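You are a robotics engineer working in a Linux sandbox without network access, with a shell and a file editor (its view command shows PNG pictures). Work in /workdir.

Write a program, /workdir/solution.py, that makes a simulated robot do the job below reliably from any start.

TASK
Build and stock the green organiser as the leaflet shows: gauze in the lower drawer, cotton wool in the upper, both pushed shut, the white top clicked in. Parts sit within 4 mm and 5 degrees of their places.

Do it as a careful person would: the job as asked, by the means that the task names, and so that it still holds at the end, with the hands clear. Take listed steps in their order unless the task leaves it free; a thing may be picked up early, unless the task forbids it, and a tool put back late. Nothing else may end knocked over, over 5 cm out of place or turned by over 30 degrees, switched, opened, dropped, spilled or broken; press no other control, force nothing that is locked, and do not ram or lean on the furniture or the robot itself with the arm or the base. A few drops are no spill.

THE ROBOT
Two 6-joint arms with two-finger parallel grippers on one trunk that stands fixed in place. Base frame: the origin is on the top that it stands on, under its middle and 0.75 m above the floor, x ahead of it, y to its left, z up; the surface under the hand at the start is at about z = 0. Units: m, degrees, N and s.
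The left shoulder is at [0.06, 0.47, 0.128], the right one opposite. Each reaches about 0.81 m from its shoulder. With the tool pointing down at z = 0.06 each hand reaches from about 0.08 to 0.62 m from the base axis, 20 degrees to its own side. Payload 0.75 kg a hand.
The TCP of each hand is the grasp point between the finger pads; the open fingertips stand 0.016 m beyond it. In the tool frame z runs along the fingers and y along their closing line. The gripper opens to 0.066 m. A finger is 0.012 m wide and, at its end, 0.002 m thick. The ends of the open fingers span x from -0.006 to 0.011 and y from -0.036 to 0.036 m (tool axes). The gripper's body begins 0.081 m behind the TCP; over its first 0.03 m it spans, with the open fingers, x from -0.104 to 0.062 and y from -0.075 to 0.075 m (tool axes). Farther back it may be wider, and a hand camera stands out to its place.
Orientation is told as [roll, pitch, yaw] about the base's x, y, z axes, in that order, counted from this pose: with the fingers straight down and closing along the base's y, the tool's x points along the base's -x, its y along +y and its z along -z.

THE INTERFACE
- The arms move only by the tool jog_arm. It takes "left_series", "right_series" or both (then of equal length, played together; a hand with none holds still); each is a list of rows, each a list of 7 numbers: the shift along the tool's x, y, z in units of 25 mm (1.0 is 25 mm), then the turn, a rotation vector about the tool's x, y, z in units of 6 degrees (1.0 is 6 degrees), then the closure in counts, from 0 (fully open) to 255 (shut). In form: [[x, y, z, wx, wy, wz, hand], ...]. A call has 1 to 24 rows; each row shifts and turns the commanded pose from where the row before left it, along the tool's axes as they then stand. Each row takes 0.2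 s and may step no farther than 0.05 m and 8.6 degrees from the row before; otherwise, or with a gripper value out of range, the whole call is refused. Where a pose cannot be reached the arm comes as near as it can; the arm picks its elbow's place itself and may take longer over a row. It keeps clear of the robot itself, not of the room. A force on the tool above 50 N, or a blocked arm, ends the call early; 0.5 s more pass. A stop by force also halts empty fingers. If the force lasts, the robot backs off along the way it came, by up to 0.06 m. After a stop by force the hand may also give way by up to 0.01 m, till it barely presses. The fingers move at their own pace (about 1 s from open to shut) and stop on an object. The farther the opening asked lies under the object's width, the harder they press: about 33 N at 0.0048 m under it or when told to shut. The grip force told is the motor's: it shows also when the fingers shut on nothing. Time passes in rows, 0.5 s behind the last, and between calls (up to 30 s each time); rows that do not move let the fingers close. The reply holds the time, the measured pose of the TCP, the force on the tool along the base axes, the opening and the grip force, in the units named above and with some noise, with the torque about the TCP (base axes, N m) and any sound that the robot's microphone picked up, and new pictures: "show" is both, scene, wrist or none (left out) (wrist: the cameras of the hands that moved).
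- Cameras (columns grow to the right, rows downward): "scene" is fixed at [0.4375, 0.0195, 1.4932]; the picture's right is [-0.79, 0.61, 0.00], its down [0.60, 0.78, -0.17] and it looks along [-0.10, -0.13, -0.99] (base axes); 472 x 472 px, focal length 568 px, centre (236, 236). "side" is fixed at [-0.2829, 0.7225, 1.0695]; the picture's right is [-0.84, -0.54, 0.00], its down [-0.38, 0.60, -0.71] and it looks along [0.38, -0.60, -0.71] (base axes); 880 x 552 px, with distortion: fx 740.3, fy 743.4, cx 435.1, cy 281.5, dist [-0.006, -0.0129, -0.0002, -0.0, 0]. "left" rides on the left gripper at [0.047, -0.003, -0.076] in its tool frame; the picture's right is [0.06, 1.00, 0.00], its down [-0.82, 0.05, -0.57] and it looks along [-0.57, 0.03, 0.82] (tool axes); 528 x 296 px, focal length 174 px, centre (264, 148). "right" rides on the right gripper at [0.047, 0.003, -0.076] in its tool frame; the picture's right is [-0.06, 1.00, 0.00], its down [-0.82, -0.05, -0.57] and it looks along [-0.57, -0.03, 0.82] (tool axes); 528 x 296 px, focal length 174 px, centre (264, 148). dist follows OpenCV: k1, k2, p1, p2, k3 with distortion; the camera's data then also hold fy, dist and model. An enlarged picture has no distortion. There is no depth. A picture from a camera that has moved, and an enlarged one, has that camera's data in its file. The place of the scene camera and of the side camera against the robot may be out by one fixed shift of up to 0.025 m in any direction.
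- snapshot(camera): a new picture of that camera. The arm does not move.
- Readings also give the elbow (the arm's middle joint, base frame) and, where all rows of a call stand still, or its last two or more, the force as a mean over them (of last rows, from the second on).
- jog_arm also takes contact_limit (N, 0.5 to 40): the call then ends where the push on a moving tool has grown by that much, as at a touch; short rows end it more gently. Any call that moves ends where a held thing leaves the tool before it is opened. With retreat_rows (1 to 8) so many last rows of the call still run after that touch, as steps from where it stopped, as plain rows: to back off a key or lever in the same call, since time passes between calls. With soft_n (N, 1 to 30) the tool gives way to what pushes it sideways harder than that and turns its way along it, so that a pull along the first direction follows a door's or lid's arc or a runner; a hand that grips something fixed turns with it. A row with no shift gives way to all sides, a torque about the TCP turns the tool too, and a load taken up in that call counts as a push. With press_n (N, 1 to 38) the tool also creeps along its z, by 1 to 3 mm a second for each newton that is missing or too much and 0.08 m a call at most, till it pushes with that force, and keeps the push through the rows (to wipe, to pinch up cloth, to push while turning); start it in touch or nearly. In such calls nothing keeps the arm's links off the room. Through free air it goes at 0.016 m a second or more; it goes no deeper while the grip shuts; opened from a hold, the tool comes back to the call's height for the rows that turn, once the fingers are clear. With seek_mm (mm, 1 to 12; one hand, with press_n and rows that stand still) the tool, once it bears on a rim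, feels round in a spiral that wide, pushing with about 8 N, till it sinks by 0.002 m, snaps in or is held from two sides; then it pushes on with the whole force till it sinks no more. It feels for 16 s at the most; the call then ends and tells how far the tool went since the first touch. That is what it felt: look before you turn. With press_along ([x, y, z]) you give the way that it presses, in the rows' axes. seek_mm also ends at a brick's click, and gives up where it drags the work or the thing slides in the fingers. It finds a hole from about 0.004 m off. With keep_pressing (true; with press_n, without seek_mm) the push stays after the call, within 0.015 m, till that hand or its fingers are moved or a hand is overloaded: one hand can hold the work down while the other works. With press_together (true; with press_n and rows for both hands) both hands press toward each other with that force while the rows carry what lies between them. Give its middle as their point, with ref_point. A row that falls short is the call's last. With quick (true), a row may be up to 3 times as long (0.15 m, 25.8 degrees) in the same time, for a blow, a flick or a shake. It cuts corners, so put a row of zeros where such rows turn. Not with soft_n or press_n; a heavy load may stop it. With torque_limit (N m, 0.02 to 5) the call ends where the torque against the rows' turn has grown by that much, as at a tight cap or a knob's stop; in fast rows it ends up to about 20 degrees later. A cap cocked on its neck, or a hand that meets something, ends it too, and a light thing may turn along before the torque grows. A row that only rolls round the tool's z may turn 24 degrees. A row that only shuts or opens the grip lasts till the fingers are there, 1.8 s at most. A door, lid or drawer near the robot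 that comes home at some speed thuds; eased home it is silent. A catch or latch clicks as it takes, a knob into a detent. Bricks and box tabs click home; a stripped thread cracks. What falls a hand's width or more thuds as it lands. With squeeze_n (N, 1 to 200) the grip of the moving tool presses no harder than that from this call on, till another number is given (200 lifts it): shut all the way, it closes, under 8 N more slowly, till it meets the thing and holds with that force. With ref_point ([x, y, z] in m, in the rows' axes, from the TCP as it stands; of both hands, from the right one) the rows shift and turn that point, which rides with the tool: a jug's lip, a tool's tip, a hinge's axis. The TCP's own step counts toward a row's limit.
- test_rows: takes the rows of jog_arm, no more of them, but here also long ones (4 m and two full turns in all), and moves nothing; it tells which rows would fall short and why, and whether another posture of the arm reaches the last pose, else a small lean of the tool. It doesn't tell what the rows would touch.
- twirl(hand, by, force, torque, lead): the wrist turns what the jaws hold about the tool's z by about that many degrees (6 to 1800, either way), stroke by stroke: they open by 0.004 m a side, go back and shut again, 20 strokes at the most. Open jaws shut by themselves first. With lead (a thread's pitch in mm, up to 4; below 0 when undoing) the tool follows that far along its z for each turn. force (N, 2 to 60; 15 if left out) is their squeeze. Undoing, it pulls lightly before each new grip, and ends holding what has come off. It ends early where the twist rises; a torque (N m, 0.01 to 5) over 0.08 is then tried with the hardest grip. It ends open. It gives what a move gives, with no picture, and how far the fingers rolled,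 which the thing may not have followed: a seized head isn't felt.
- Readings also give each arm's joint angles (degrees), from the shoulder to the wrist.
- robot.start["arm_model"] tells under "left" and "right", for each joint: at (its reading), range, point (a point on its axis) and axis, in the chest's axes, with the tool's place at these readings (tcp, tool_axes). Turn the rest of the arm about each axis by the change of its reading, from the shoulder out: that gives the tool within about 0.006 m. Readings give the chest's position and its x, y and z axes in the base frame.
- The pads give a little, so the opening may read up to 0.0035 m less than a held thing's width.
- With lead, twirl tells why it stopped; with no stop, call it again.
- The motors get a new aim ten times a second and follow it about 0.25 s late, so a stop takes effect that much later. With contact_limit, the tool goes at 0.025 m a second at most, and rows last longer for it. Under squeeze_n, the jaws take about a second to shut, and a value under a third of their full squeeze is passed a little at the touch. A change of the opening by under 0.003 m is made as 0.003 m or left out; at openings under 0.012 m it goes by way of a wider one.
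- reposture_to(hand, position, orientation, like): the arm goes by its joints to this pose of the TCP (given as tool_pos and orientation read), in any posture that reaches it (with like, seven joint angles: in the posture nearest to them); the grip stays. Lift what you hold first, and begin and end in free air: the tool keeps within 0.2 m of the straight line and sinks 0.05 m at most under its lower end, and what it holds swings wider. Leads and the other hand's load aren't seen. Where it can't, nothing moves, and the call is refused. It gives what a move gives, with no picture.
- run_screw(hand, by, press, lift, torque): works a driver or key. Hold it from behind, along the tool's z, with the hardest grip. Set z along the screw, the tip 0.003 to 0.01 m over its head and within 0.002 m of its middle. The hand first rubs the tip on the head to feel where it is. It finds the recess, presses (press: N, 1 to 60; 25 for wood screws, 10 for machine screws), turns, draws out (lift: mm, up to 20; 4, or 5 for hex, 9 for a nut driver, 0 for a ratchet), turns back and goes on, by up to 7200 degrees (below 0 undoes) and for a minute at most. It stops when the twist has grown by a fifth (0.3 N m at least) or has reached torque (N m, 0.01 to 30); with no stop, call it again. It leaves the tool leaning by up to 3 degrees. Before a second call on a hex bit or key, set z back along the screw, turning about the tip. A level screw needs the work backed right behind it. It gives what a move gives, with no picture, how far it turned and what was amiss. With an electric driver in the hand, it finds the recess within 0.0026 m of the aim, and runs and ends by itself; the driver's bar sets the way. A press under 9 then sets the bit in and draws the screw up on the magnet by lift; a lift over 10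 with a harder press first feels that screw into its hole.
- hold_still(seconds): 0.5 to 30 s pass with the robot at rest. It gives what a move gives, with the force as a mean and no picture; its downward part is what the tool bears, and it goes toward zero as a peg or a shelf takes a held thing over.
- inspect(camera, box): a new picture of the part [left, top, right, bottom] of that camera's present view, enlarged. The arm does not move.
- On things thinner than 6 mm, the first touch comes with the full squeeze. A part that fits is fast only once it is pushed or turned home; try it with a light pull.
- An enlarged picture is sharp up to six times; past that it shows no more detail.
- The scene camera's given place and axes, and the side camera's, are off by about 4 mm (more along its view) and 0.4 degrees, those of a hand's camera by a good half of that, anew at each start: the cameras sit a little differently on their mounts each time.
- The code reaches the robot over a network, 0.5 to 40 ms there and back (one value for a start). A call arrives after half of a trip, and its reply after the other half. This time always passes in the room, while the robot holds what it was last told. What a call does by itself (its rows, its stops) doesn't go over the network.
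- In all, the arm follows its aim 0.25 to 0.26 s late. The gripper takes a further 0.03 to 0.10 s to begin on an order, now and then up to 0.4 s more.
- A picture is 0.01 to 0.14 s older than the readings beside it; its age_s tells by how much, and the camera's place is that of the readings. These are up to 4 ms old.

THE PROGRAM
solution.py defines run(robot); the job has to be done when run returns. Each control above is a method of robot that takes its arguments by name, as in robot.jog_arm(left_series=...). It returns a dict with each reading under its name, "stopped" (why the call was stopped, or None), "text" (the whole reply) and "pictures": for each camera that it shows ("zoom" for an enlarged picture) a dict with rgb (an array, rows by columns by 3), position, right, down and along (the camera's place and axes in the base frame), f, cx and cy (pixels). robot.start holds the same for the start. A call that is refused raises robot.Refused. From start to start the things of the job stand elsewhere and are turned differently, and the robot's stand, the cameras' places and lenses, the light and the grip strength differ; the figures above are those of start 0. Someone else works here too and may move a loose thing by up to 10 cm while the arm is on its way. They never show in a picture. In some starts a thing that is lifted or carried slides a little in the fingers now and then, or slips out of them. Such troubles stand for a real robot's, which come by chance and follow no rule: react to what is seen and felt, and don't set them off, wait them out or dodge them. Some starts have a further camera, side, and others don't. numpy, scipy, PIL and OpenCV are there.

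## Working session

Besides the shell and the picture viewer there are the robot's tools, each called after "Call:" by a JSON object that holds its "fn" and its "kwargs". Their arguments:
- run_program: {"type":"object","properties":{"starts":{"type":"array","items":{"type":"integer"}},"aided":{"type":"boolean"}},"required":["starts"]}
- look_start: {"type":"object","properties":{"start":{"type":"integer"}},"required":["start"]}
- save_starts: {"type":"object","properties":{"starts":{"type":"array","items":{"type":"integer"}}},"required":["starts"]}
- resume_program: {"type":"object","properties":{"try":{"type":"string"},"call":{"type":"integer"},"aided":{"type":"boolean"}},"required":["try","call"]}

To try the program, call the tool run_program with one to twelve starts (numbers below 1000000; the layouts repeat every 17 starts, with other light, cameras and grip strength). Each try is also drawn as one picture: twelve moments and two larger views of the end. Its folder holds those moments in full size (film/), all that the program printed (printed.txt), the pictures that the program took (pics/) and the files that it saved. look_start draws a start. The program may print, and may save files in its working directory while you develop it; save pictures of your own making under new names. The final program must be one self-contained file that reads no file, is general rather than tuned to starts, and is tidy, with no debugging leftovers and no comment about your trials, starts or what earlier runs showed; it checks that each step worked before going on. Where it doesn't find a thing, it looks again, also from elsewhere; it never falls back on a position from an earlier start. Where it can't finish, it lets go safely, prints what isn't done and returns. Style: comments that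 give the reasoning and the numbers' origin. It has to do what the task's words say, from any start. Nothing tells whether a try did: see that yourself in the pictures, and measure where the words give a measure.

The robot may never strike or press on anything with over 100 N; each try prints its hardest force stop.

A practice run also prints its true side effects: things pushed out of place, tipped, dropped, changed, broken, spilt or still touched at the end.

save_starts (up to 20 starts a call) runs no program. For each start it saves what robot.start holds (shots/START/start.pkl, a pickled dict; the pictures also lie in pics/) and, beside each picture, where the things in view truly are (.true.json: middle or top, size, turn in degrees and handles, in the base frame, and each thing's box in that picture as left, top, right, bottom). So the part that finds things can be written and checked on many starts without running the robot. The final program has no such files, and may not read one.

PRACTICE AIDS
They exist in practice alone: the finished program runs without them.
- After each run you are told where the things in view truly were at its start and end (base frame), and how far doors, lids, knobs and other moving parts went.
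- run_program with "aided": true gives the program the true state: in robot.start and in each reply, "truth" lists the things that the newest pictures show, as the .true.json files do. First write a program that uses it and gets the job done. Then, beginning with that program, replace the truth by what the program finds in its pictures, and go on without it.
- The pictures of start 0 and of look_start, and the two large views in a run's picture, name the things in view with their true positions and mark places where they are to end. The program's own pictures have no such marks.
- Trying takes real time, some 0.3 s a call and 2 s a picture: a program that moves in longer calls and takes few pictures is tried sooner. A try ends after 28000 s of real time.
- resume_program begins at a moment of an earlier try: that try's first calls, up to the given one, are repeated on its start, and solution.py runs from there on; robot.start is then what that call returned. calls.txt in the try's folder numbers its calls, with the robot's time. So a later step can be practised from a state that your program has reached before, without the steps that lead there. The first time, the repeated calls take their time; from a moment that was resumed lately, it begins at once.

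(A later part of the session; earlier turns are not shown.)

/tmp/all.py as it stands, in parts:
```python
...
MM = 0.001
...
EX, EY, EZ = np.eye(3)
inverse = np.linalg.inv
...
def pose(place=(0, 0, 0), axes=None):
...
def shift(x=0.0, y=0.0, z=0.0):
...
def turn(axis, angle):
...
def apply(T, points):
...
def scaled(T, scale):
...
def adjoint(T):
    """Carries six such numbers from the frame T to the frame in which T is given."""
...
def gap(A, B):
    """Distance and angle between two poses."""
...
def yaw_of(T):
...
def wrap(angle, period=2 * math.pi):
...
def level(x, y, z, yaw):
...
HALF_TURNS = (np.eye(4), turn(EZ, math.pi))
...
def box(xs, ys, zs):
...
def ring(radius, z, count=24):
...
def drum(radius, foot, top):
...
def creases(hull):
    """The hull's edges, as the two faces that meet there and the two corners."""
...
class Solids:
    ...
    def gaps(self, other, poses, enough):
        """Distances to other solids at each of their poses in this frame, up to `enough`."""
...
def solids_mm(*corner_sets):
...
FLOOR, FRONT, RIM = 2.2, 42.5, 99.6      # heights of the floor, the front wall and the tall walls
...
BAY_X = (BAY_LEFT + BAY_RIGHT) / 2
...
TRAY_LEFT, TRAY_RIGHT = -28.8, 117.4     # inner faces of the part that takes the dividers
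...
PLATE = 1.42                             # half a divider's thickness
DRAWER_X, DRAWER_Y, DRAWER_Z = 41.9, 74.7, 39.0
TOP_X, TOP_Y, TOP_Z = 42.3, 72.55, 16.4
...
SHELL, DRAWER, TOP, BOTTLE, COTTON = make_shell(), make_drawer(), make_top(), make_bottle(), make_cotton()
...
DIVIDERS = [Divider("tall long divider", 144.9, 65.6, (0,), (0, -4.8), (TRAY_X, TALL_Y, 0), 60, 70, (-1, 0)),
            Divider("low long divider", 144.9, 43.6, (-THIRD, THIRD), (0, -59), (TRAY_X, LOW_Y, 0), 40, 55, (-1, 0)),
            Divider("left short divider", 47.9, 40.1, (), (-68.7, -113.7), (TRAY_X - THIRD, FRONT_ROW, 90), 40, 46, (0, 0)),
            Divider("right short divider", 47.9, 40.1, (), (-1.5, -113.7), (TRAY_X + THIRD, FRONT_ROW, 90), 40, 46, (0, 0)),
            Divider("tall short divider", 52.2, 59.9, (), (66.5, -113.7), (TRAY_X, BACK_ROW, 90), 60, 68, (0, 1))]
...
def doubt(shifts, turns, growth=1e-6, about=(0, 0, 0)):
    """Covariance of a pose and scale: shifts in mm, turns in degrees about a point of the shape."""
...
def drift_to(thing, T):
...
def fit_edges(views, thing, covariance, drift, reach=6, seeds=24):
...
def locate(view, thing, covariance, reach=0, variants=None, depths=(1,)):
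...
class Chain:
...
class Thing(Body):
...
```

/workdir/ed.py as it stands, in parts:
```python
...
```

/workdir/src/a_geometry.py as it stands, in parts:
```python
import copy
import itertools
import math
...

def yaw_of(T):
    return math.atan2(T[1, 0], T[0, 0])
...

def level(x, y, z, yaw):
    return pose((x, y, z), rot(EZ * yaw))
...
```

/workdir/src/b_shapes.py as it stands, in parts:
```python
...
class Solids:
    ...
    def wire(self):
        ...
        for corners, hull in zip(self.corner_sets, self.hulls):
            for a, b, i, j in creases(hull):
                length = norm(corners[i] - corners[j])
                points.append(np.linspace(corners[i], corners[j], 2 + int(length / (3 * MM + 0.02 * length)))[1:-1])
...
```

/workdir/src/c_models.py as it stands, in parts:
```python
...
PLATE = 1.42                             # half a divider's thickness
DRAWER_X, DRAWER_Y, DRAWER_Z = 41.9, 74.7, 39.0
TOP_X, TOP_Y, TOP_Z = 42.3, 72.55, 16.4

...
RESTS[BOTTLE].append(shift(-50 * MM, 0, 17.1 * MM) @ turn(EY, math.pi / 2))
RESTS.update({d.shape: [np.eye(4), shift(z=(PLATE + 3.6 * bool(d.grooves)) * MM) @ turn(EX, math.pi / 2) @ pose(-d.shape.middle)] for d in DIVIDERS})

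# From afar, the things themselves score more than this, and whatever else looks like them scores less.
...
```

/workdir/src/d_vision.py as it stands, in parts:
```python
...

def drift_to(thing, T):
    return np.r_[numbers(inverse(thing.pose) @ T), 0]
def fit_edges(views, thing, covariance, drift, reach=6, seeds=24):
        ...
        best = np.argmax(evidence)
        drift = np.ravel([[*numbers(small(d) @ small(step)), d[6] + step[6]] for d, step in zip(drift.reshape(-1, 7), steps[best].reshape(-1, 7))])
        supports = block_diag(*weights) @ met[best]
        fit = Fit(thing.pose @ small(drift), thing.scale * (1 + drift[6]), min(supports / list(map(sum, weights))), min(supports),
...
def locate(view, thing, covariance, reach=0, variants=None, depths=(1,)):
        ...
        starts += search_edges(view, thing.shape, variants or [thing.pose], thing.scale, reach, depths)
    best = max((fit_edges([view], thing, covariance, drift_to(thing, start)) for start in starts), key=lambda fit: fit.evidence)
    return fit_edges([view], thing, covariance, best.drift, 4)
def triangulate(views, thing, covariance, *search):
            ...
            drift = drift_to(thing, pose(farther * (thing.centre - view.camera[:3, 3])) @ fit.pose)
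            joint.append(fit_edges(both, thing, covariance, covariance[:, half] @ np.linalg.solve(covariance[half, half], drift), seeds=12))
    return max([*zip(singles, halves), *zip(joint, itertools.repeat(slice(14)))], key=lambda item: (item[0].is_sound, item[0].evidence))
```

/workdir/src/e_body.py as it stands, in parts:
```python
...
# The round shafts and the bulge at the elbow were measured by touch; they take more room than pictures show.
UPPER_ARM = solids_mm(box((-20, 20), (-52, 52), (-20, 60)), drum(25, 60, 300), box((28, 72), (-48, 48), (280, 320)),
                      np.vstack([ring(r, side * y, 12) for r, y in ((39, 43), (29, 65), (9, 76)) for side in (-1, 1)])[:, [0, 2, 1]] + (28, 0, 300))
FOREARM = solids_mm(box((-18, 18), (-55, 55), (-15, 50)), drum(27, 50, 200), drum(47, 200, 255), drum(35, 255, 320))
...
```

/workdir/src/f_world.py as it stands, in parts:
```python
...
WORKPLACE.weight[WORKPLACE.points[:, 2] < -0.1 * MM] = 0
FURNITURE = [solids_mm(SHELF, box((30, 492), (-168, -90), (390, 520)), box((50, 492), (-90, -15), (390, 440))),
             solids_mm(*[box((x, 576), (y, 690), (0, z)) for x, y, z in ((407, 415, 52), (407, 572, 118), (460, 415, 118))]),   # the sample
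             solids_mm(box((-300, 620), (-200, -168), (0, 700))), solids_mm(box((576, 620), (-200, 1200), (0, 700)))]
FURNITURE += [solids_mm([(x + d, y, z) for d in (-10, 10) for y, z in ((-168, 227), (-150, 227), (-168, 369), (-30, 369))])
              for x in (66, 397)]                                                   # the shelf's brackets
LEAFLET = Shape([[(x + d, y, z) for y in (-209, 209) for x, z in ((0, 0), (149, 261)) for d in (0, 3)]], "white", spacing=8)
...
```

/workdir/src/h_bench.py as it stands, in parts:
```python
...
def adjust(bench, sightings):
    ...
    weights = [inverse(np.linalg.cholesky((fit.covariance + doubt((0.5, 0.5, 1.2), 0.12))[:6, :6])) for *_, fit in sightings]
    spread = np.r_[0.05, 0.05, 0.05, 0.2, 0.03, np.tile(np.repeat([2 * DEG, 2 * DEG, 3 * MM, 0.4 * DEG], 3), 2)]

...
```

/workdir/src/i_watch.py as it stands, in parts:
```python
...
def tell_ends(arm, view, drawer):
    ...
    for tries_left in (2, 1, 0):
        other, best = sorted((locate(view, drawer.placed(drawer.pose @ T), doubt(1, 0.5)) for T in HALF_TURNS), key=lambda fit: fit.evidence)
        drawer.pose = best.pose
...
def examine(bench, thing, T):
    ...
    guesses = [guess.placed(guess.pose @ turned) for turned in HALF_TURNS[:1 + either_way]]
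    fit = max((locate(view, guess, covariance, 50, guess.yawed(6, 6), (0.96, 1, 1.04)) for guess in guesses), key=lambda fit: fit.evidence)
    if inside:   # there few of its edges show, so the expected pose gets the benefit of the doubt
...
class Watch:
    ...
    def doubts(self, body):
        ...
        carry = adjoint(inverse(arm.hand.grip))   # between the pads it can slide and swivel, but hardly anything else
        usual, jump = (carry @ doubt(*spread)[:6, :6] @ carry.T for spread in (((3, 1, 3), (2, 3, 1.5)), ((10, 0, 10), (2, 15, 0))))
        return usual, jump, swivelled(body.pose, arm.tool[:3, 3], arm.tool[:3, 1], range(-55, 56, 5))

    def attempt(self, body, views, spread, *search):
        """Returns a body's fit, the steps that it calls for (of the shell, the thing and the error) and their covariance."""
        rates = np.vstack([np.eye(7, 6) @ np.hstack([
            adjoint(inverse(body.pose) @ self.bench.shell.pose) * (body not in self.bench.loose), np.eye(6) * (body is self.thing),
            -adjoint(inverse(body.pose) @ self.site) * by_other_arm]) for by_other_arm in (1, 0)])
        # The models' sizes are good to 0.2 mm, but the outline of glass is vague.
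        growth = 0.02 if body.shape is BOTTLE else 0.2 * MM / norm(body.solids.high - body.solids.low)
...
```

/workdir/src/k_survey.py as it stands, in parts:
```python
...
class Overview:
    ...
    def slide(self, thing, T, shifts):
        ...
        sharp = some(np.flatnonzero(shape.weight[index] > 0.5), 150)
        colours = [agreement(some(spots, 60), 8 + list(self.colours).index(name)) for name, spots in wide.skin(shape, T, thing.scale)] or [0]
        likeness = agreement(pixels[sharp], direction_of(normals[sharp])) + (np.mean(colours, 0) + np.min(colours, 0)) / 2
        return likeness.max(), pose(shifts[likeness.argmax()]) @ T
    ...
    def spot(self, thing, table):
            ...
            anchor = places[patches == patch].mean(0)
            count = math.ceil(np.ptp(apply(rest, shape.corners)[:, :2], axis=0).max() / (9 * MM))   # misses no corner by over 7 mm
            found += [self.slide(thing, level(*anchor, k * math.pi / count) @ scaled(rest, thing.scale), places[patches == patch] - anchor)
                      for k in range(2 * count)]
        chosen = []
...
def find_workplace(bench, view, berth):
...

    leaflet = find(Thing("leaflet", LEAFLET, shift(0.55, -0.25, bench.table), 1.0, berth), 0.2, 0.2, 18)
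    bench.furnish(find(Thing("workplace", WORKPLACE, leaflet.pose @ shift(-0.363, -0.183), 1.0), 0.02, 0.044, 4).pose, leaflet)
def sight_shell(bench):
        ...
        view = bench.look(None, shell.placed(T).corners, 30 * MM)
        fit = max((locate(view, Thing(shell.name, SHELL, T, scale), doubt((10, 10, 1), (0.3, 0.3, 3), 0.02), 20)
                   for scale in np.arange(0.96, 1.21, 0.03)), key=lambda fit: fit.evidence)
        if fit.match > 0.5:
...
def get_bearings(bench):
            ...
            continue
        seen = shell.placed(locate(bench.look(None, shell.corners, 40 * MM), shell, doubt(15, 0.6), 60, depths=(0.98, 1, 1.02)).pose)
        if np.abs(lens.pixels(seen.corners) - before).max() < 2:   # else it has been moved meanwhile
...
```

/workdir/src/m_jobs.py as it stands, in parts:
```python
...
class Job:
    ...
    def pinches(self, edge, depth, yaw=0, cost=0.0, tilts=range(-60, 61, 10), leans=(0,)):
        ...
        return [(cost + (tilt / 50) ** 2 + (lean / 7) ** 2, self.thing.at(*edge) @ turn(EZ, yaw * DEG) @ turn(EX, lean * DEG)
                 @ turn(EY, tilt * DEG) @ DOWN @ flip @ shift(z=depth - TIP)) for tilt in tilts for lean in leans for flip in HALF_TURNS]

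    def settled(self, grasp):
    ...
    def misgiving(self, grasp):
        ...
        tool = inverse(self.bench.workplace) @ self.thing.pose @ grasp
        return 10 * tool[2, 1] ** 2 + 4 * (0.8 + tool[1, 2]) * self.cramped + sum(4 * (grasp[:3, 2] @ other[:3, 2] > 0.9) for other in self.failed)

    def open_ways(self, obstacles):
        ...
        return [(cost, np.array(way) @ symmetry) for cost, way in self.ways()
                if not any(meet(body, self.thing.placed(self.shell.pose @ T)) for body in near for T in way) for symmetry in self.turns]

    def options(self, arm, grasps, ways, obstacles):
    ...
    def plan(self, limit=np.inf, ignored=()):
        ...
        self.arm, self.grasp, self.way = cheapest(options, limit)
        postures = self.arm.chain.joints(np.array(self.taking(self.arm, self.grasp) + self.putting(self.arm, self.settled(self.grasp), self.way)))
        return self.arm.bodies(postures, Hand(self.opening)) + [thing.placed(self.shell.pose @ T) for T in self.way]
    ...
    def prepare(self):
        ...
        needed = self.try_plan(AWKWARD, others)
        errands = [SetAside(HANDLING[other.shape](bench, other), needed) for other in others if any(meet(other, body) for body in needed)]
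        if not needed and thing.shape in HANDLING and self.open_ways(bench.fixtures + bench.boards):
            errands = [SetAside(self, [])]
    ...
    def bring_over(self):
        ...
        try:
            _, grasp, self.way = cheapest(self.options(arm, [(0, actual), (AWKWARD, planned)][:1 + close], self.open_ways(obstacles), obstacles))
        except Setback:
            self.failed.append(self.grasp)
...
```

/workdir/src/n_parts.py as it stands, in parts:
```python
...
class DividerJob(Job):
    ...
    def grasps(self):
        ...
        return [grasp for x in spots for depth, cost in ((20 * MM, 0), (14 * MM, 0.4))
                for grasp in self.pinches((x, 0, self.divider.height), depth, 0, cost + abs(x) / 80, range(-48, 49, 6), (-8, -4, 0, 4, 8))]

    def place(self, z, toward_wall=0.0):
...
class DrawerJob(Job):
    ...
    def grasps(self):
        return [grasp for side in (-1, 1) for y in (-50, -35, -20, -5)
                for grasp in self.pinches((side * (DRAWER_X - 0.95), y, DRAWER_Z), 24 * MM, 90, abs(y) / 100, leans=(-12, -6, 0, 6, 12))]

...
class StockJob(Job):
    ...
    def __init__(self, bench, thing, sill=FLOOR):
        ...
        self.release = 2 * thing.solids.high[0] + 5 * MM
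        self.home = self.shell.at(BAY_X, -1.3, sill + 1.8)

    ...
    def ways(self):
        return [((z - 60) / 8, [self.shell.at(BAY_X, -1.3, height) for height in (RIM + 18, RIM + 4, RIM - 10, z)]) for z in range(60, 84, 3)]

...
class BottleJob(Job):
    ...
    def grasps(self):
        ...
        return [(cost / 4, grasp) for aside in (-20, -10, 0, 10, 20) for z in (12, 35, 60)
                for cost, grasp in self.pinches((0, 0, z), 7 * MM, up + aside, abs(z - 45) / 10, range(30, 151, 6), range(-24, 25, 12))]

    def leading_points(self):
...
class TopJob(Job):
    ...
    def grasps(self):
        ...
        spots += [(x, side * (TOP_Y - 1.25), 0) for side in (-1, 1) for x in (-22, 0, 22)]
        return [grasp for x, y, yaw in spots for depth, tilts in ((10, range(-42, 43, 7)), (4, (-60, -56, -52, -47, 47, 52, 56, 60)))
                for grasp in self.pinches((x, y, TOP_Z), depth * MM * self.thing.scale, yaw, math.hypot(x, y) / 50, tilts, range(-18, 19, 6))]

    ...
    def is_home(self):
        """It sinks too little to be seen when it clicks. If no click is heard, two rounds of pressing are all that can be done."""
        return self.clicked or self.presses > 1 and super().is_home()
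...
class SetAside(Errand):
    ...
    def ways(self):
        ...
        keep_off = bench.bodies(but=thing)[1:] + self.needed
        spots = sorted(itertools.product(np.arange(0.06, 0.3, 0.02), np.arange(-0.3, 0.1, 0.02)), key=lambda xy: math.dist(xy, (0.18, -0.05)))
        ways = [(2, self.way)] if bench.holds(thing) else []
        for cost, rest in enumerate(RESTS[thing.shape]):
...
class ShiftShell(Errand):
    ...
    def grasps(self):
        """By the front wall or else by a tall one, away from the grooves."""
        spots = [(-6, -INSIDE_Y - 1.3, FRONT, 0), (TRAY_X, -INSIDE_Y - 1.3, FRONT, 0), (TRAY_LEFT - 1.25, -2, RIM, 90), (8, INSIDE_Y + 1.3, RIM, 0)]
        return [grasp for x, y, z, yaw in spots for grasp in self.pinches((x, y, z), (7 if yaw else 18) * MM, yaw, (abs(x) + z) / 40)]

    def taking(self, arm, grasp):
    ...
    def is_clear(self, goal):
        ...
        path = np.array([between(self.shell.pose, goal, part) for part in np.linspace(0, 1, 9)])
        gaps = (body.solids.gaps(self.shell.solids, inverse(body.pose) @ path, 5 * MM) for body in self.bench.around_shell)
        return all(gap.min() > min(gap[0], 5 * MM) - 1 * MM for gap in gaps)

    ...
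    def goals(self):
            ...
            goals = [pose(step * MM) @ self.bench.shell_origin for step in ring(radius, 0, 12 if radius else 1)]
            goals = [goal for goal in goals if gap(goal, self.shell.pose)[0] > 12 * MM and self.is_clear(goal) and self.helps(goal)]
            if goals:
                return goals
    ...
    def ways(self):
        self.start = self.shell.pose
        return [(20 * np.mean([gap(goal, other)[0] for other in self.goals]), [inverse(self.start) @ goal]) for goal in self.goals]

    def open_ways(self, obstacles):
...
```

```bash
cd /workdir && PYTHONPATH=. python3 - <<'EOF'
from ed import *
sub(A,'import copy\n','''"""Builds and stocks the green desk organiser.

The leaflet's order is: the long dividers, the short dividers, the lower drawer, the gauze (from above,
into the shut drawer), the upper drawer, the cotton wool, and then the bottle and the white top.

The parts have a millimetre or two of play, while arms and cameras are out by ten times that. So:
1. The shell is found by the scene camera. Both hands then look at it from many postures, which gives its
   size, the table's height, the offsets of the joints and the true places of the cameras.
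2. Each part is found from afar by outline and colour, and measured from near by, where the edges of
   its model are fitted to the picture.
3. For each step, the arm, the grasp and the way are chosen together, against a model of all that stands
   around. If there are none, whatever is in the way is moved first.
4. While one hand puts a part in, both hands' cameras measure it against the shell, before it enters
   and after it is let go. After any setback, all things are looked for anew and the step is taken up again.

Lengths are in m and angles in radians, unless mm or degrees are named.
"""

import copy
''')
cut(A,'def yaw_of(T):','def level(','')
sub(T,"U6 =","def yaw_of(T): return math.atan2(T[1, 0], T[0, 0])\ndef wrap(angle, period=2 * math.pi): return (angle + period / 2) % period - period / 2\nU6 =")
sub(B,"            for a, b, i, j in creases(hull):\n                length =","            for _, _, i, j in creases(hull):\n                length =")
sub(C,"""RESTS.update({d.shape: [np.eye(4), shift(z=(PLATE + 3.6 * bool(d.grooves)) * MM) @ turn(EX, math.pi / 2) @ pose(-d.shape.middle)] for d in DIVIDERS})""",
"""RESTS.update({d.shape: [np.eye(4), shift(z=(PLATE + 3.6 * bool(d.grooves)) * MM) @ turn(EX, math.pi / 2) @ pose(-d.shape.middle)]
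              for d in DIVIDERS})""")
sub(D,"d[6] + step[6]] for d, step in","d[6] + step[6]]\n                          for d, step in")
sub(D,"""            joint.append(fit_edges(both, thing, covariance, covariance[:, half] @ np.linalg.solve(covariance[half, half], drift), seeds=12))
    return max([*zip(singles, halves), *zip(joint, itertools.repeat(slice(14)))], key=lambda item: (item[0].is_sound, item[0].evidence))""",
"""            drifts = covariance[:, half] @ np.linalg.solve(covariance[half, half], drift)
            joint.append(fit_edges(both, thing, covariance, drifts, seeds=12))
    fits = [*zip(singles, halves), *zip(joint, itertools.repeat(slice(14)))]
    return max(fits, key=lambda item: (item[0].is_sound, item[0].evidence))""")
sub(E,"""UPPER_ARM = solids_mm(box((-20, 20), (-52, 52), (-20, 60)), drum(25, 60, 300), box((28, 72), (-48, 48), (280, 320)),
                      np.vstack([ring(r, side * y, 12) for r, y in ((39, 43), (29, 65), (9, 76)) for side in (-1, 1)])[:, [0, 2, 1]] + (28, 0, 300))""",
"""BULGE = np.vstack([ring(r, side * y, 12) for r, y in ((39, 43), (29, 65), (9, 76)) for side in (-1, 1)])[:, [0, 2, 1]]
UPPER_ARM = solids_mm(box((-20, 20), (-52, 52), (-20, 60)), drum(25, 60, 300), box((28, 72), (-48, 48), (280, 320)),
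                      BULGE + (28, 0, 300))""")
sub(F,"""FURNITURE = [solids_mm(SHELF,""","""# To be kept off: the shelf with what stands on it, the sample with some room to spare, the two walls and the shelf's brackets.
FURNITURE = [solids_mm(SHELF,""")
sub(F,"(460, 415, 118))]),   # the sample","(460, 415, 118))]),")
sub(F,"for x in (66, 397)]                                                   # the shelf's brackets","for x in (66, 397)]")
sub(I,"""        other, best = sorted((locate(view, drawer.placed(drawer.pose @ T), doubt(1, 0.5)) for T in HALF_TURNS), key=lambda fit: fit.evidence)""",
"""        fits = (locate(view, drawer.placed(drawer.pose @ T), doubt(1, 0.5)) for T in HALF_TURNS)
        other, best = sorted(fits, key=lambda fit: fit.evidence)""")
sub(I,"""    fit = max((locate(view, guess, covariance, 50, guess.yawed(6, 6), (0.96, 1, 1.04)) for guess in guesses), key=lambda fit: fit.evidence)""",
"""    fit = likeliest(locate(view, guess, covariance, 50, guess.yawed(6, 6), (0.96, 1, 1.04)) for guess in guesses)""")
sub(D,"def drift_to(","def likeliest(fits):\n    return max(fits, key=lambda fit: fit.evidence)\n\n\ndef drift_to(")
sub(D,"max((fit_edges([view], thing, covariance, drift_to(thing, start)) for start in starts), key=lambda fit: fit.evidence)","likeliest(fit_edges([view], thing, covariance, drift_to(thing, start)) for start in starts)")
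sub(K,"""        fit = max((locate(view, Thing(shell.name, SHELL, T, scale), doubt((10, 10, 1), (0.3, 0.3, 3), 0.02), 20)
                   for scale in np.arange(0.96, 1.21, 0.03)), key=lambda fit: fit.evidence)""",
"""        fit = likeliest(locate(view, Thing(shell.name, SHELL, T, scale), doubt((10, 10, 1), (0.3, 0.3, 3), 0.02), 20)
                        for scale in np.arange(0.96, 1.21, 0.03))""")
sub(I,"@ carry.T for spread in (((3, 1, 3)","@ carry.T\n                       for spread in (((3, 1, 3)")
sub(I,"""        rates = np.vstack([np.eye(7, 6) @ np.hstack([
            adjoint(inverse(body.pose) @ self.bench.shell.pose) * (body not in self.bench.loose), np.eye(6) * (body is self.thing),
            -adjoint(inverse(body.pose) @ self.site) * by_other_arm]) for by_other_arm in (1, 0)])""",
"""        rates = np.vstack([np.eye(7, 6) @ np.hstack([
            adjoint(inverse(body.pose) @ self.bench.shell.pose) * (body not in self.bench.loose),
            np.eye(6) * (body is self.thing),
            -adjoint(inverse(body.pose) @ self.site) * by_other_arm]) for by_other_arm in (1, 0)])""")
sub(K,".index(name)) for name, spots in wide.skin",".index(name))\n                   for name, spots in wide.skin")
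sub(K,"""            count = math.ceil(np.ptp(apply(rest, shape.corners)[:, :2], axis=0).max() / (9 * MM))   # misses no corner by over 7 mm
            found += [self.slide(thing, level(*anchor, k * math.pi / count) @ scaled(rest, thing.scale), places[patches == patch] - anchor)
                      for k in range(2 * count)]""",
"""            # With so many steps to a half turn, no corner is missed by over 7 mm.
            count = math.ceil(np.ptp(apply(rest, shape.corners)[:, :2], axis=0).max() / (9 * MM))
            poses = (level(*anchor, k * math.pi / count) @ scaled(rest, thing.scale) for k in range(2 * count))
            found += [self.slide(thing, T, places[patches == patch] - anchor) for T in poses]""")
sub(K,"""        seen = shell.placed(locate(bench.look(None, shell.corners, 40 * MM), shell, doubt(15, 0.6), 60, depths=(0.98, 1, 1.02)).pose)""",
"""        view = bench.look(None, shell.corners, 40 * MM)
        seen = shell.placed(locate(view, shell, doubt(15, 0.6), 60, depths=(0.98, 1, 1.02)).pose)""")
sub(M,"shift(z=depth - TIP)) for tilt in tilts","shift(z=depth - TIP))\n                for tilt in tilts")
sub(M,"""        return 10 * tool[2, 1] ** 2 + 4 * (0.8 + tool[1, 2]) * self.cramped + sum(4 * (grasp[:3, 2] @ other[:3, 2] > 0.9) for other in self.failed)""",
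"""        failures = sum(grasp[:3, 2] @ other[:3, 2] > 0.9 for other in self.failed)
        return 10 * tool[2, 1] ** 2 + 4 * (0.8 + tool[1, 2]) * self.cramped + 4 * failures""")
sub(M,"for body in near for T in way) for symmetry","for body in near for T in way)\n                for symmetry")
sub(M,"""        postures = self.arm.chain.joints(np.array(self.taking(self.arm, self.grasp) + self.putting(self.arm, self.settled(self.grasp), self.way)))""",
"""        tools = self.taking(self.arm, self.grasp) + self.putting(self.arm, self.settled(self.grasp), self.way)
        postures = self.arm.chain.joints(np.array(tools))""")
sub(M,"(bench, other), needed) for other in others if","(bench, other), needed)\n                   for other in others if")
sub(M,"""        try:
            _, grasp, self.way = cheapest(self.options(arm, [(0, actual), (AWKWARD, planned)][:1 + close], self.open_ways(obstacles), obstacles))""",
"""        grasps = [(0, actual), (AWKWARD, planned)][:1 + close]
        try:
            _, grasp, self.way = cheapest(self.options(arm, grasps, self.open_ways(obstacles), obstacles))""")
sub(N,"cost + abs(x) / 80, range(-48, 49, 6), (-8, -4, 0, 4, 8))]","cost + abs(x) / 80,\n                                          range(-48, 49, 6), (-8, -4, 0, 4, 8))]")
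sub(N,"""        return [grasp for side in (-1, 1) for y in (-50, -35, -20, -5)
                for grasp in self.pinches((side * (DRAWER_X - 0.95), y, DRAWER_Z), 24 * MM, 90, abs(y) / 100, leans=(-12, -6, 0, 6, 12))]""",
'''        """By the front half of a side wall, so that the back end can go well in before the fingers near the shell."""
        return [grasp for side in (-1, 1) for y in (-50, -35, -20, -5)
                for grasp in self.pinches((side * (DRAWER_X - 0.95), y, DRAWER_Z), 24 * MM, 90, abs(y) / 100,
                                          leans=(-12, -6, 0, 6, 12))]''')
sub(N,"""        return [((z - 60) / 8, [self.shell.at(BAY_X, -1.3, height) for height in (RIM + 18, RIM + 4, RIM - 10, z)]) for z in range(60, 84, 3)]""",
'''        """Down through the open bay, as deep as the hand can follow."""
        return [((z - 60) / 8, [self.shell.at(BAY_X, SHUT_Y, height) for height in (RIM + 18, RIM + 4, RIM - 10, z)])
                for z in range(60, 84, 3)]''')
sub(N,"self.shell.at(BAY_X, -1.3, sill + 1.8)","self.shell.at(BAY_X, SHUT_Y, sill + 1.8)")
sub(C,"DRAWER_X, DRAWER_Y, DRAWER_Z = 41.9, 74.7, 39.0\nTOP_X, TOP_Y, TOP_Z = 42.3, 72.55, 16.4","SHUT_Y = -1.3                            # middle of a shut drawer\nDRAWER_X, DRAWER_Y, DRAWER_Z = 41.9, 74.7, 39.0   # half width, half length and height\nTOP_X, TOP_Y, TOP_Z = 42.3, 72.55, 16.4           # likewise")
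sub(N,"abs(z - 45) / 10, range(30, 151, 6), range(-24, 25, 12))]","abs(z - 45) / 10,\n                                                range(30, 151, 6), range(-24, 25, 12))]")
sub(N,"""        return [grasp for x, y, yaw in spots for depth, tilts in ((10, range(-42, 43, 7)), (4, (-60, -56, -52, -47, 47, 52, 56, 60)))
                for grasp in self.pinches((x, y, TOP_Z), depth * MM * self.thing.scale, yaw, math.hypot(x, y) / 50, tilts, range(-18, 19, 6))]""",
"""        dips = (10, range(-42, 43, 7)), (4, (-60, -56, -52, -47, 47, 52, 56, 60))
        return [grasp for x, y, yaw in spots for depth, tilts in dips
                for grasp in self.pinches((x, y, TOP_Z), depth * MM * self.thing.scale, yaw, math.hypot(x, y) / 50,
                                          tilts, range(-18, 19, 6))]""")
sub(N,'"""It sinks too little to be seen when it clicks. If no click is heard, two rounds of pressing are all that can be done."""','"""It sinks too little to be seen when it clicks. If no click is heard, two rounds of pressing have to do."""')
sub(N,"""        spots = sorted(itertools.product(np.arange(0.06, 0.3, 0.02), np.arange(-0.3, 0.1, 0.02)), key=lambda xy: math.dist(xy, (0.18, -0.05)))""",
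"""        spots = sorted(itertools.product(np.arange(0.06, 0.3, 0.02), np.arange(-0.3, 0.1, 0.02)),
                       key=lambda xy: math.dist(xy, (0.18, -0.05)))""")
sub(N,"FRONT, 0), (TRAY_LEFT - 1.25, -2, RIM, 90)","FRONT, 0),\n                 (TRAY_LEFT - 1.25, -2, RIM, 90)")
sub(N,"for x, y, z, yaw in spots for grasp in self.pinches((x, y, z), (7","for x, y, z, yaw in spots\n                for grasp in self.pinches((x, y, z), (7")
sub(N,"goals = [goal for goal in goals if gap(goal,","goals = [goal for goal in goals\n                     if gap(goal,")
sub(N,"[inverse(self.start) @ goal]) for goal in self.goals]","[inverse(self.start) @ goal])\n                for goal in self.goals]")
sub(N,"""        gaps = (body.solids.gaps(self.shell.solids, inverse(body.pose) @ path, 5 * MM) for body in self.bench.around_shell)
        return all(gap.min() > min(gap[0], 5 * MM) - 1 * MM for gap in gaps)""","""        rooms = (body.solids.gaps(self.shell.solids, inverse(body.pose) @ path, 5 * MM) for body in self.bench.around_shell)
        return all(room.min() > min(room[0], 5 * MM) - 1 * MM for room in rooms)""")
s=open(H).read(); open(H,'w').write(s.replace('unpack(','unknowns('))
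sub(H,"    spread = np.r_[0.05,","    # How far each unknown may be out: the shell's place, turn and size; then for each arm its joints and its camera's mount.\n    spread = np.r_[0.05,")
sub(K,"""    leaflet = find(Thing("leaflet",""","""    # The leaflet leans on the far wall, about 0.36 m along the shelf and 0.18 m out from it.
    leaflet = find(Thing("leaflet",""")
EOF
awk 'length>130 {print FILENAME":"FNR": "$0}' src/*.py; ./mk.sh && T=500 ./par.sh fk.py 0 7 2>&1 | tail -12 | cut -c1-200
```

```text
0 ok robot 585 cpu 92 ['SetAside bottle right cost [0.0] at [  0.     0.   111.12] z [ 0.  0. -1.] ', 'SetAside bottle right cost [0.0] at [  0.     0.   111.12] z [ 0.  0. -1.] ']
7 ok robot 641 cpu 140 ['SetAside gauze right cost [0.7] at [ 0.    0.   24.61] z [ 0.  0. -1.] x [-', 'SetAside gauze right cost [0.7] at [ 0.    0.   24.61] z [ 0.  0. -1.] x [-', 'SetAside top righ
```

```bash
cd /workdir && sed -i 's/# The leaflet leans on the far wall, about 0.36 m/# The leaflet stands about 0.36 m/' src/k_survey.py && cat > fin.sh <<'E'
#!/bin/bash
cd /workdir; cat src/[a-z]_*.py > solution.py; python3 -c "import solution"; wc -l solution.py; md5sum solution.py
E
chmod +x fin.sh && ./fin.sh && grep -n 'open(\|pickle\|truth\|TRUTH\|import os' solution.py
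```

```text
2519 solution.py
cef48a0f284b15d494bae292e3295f59  solution.py
```

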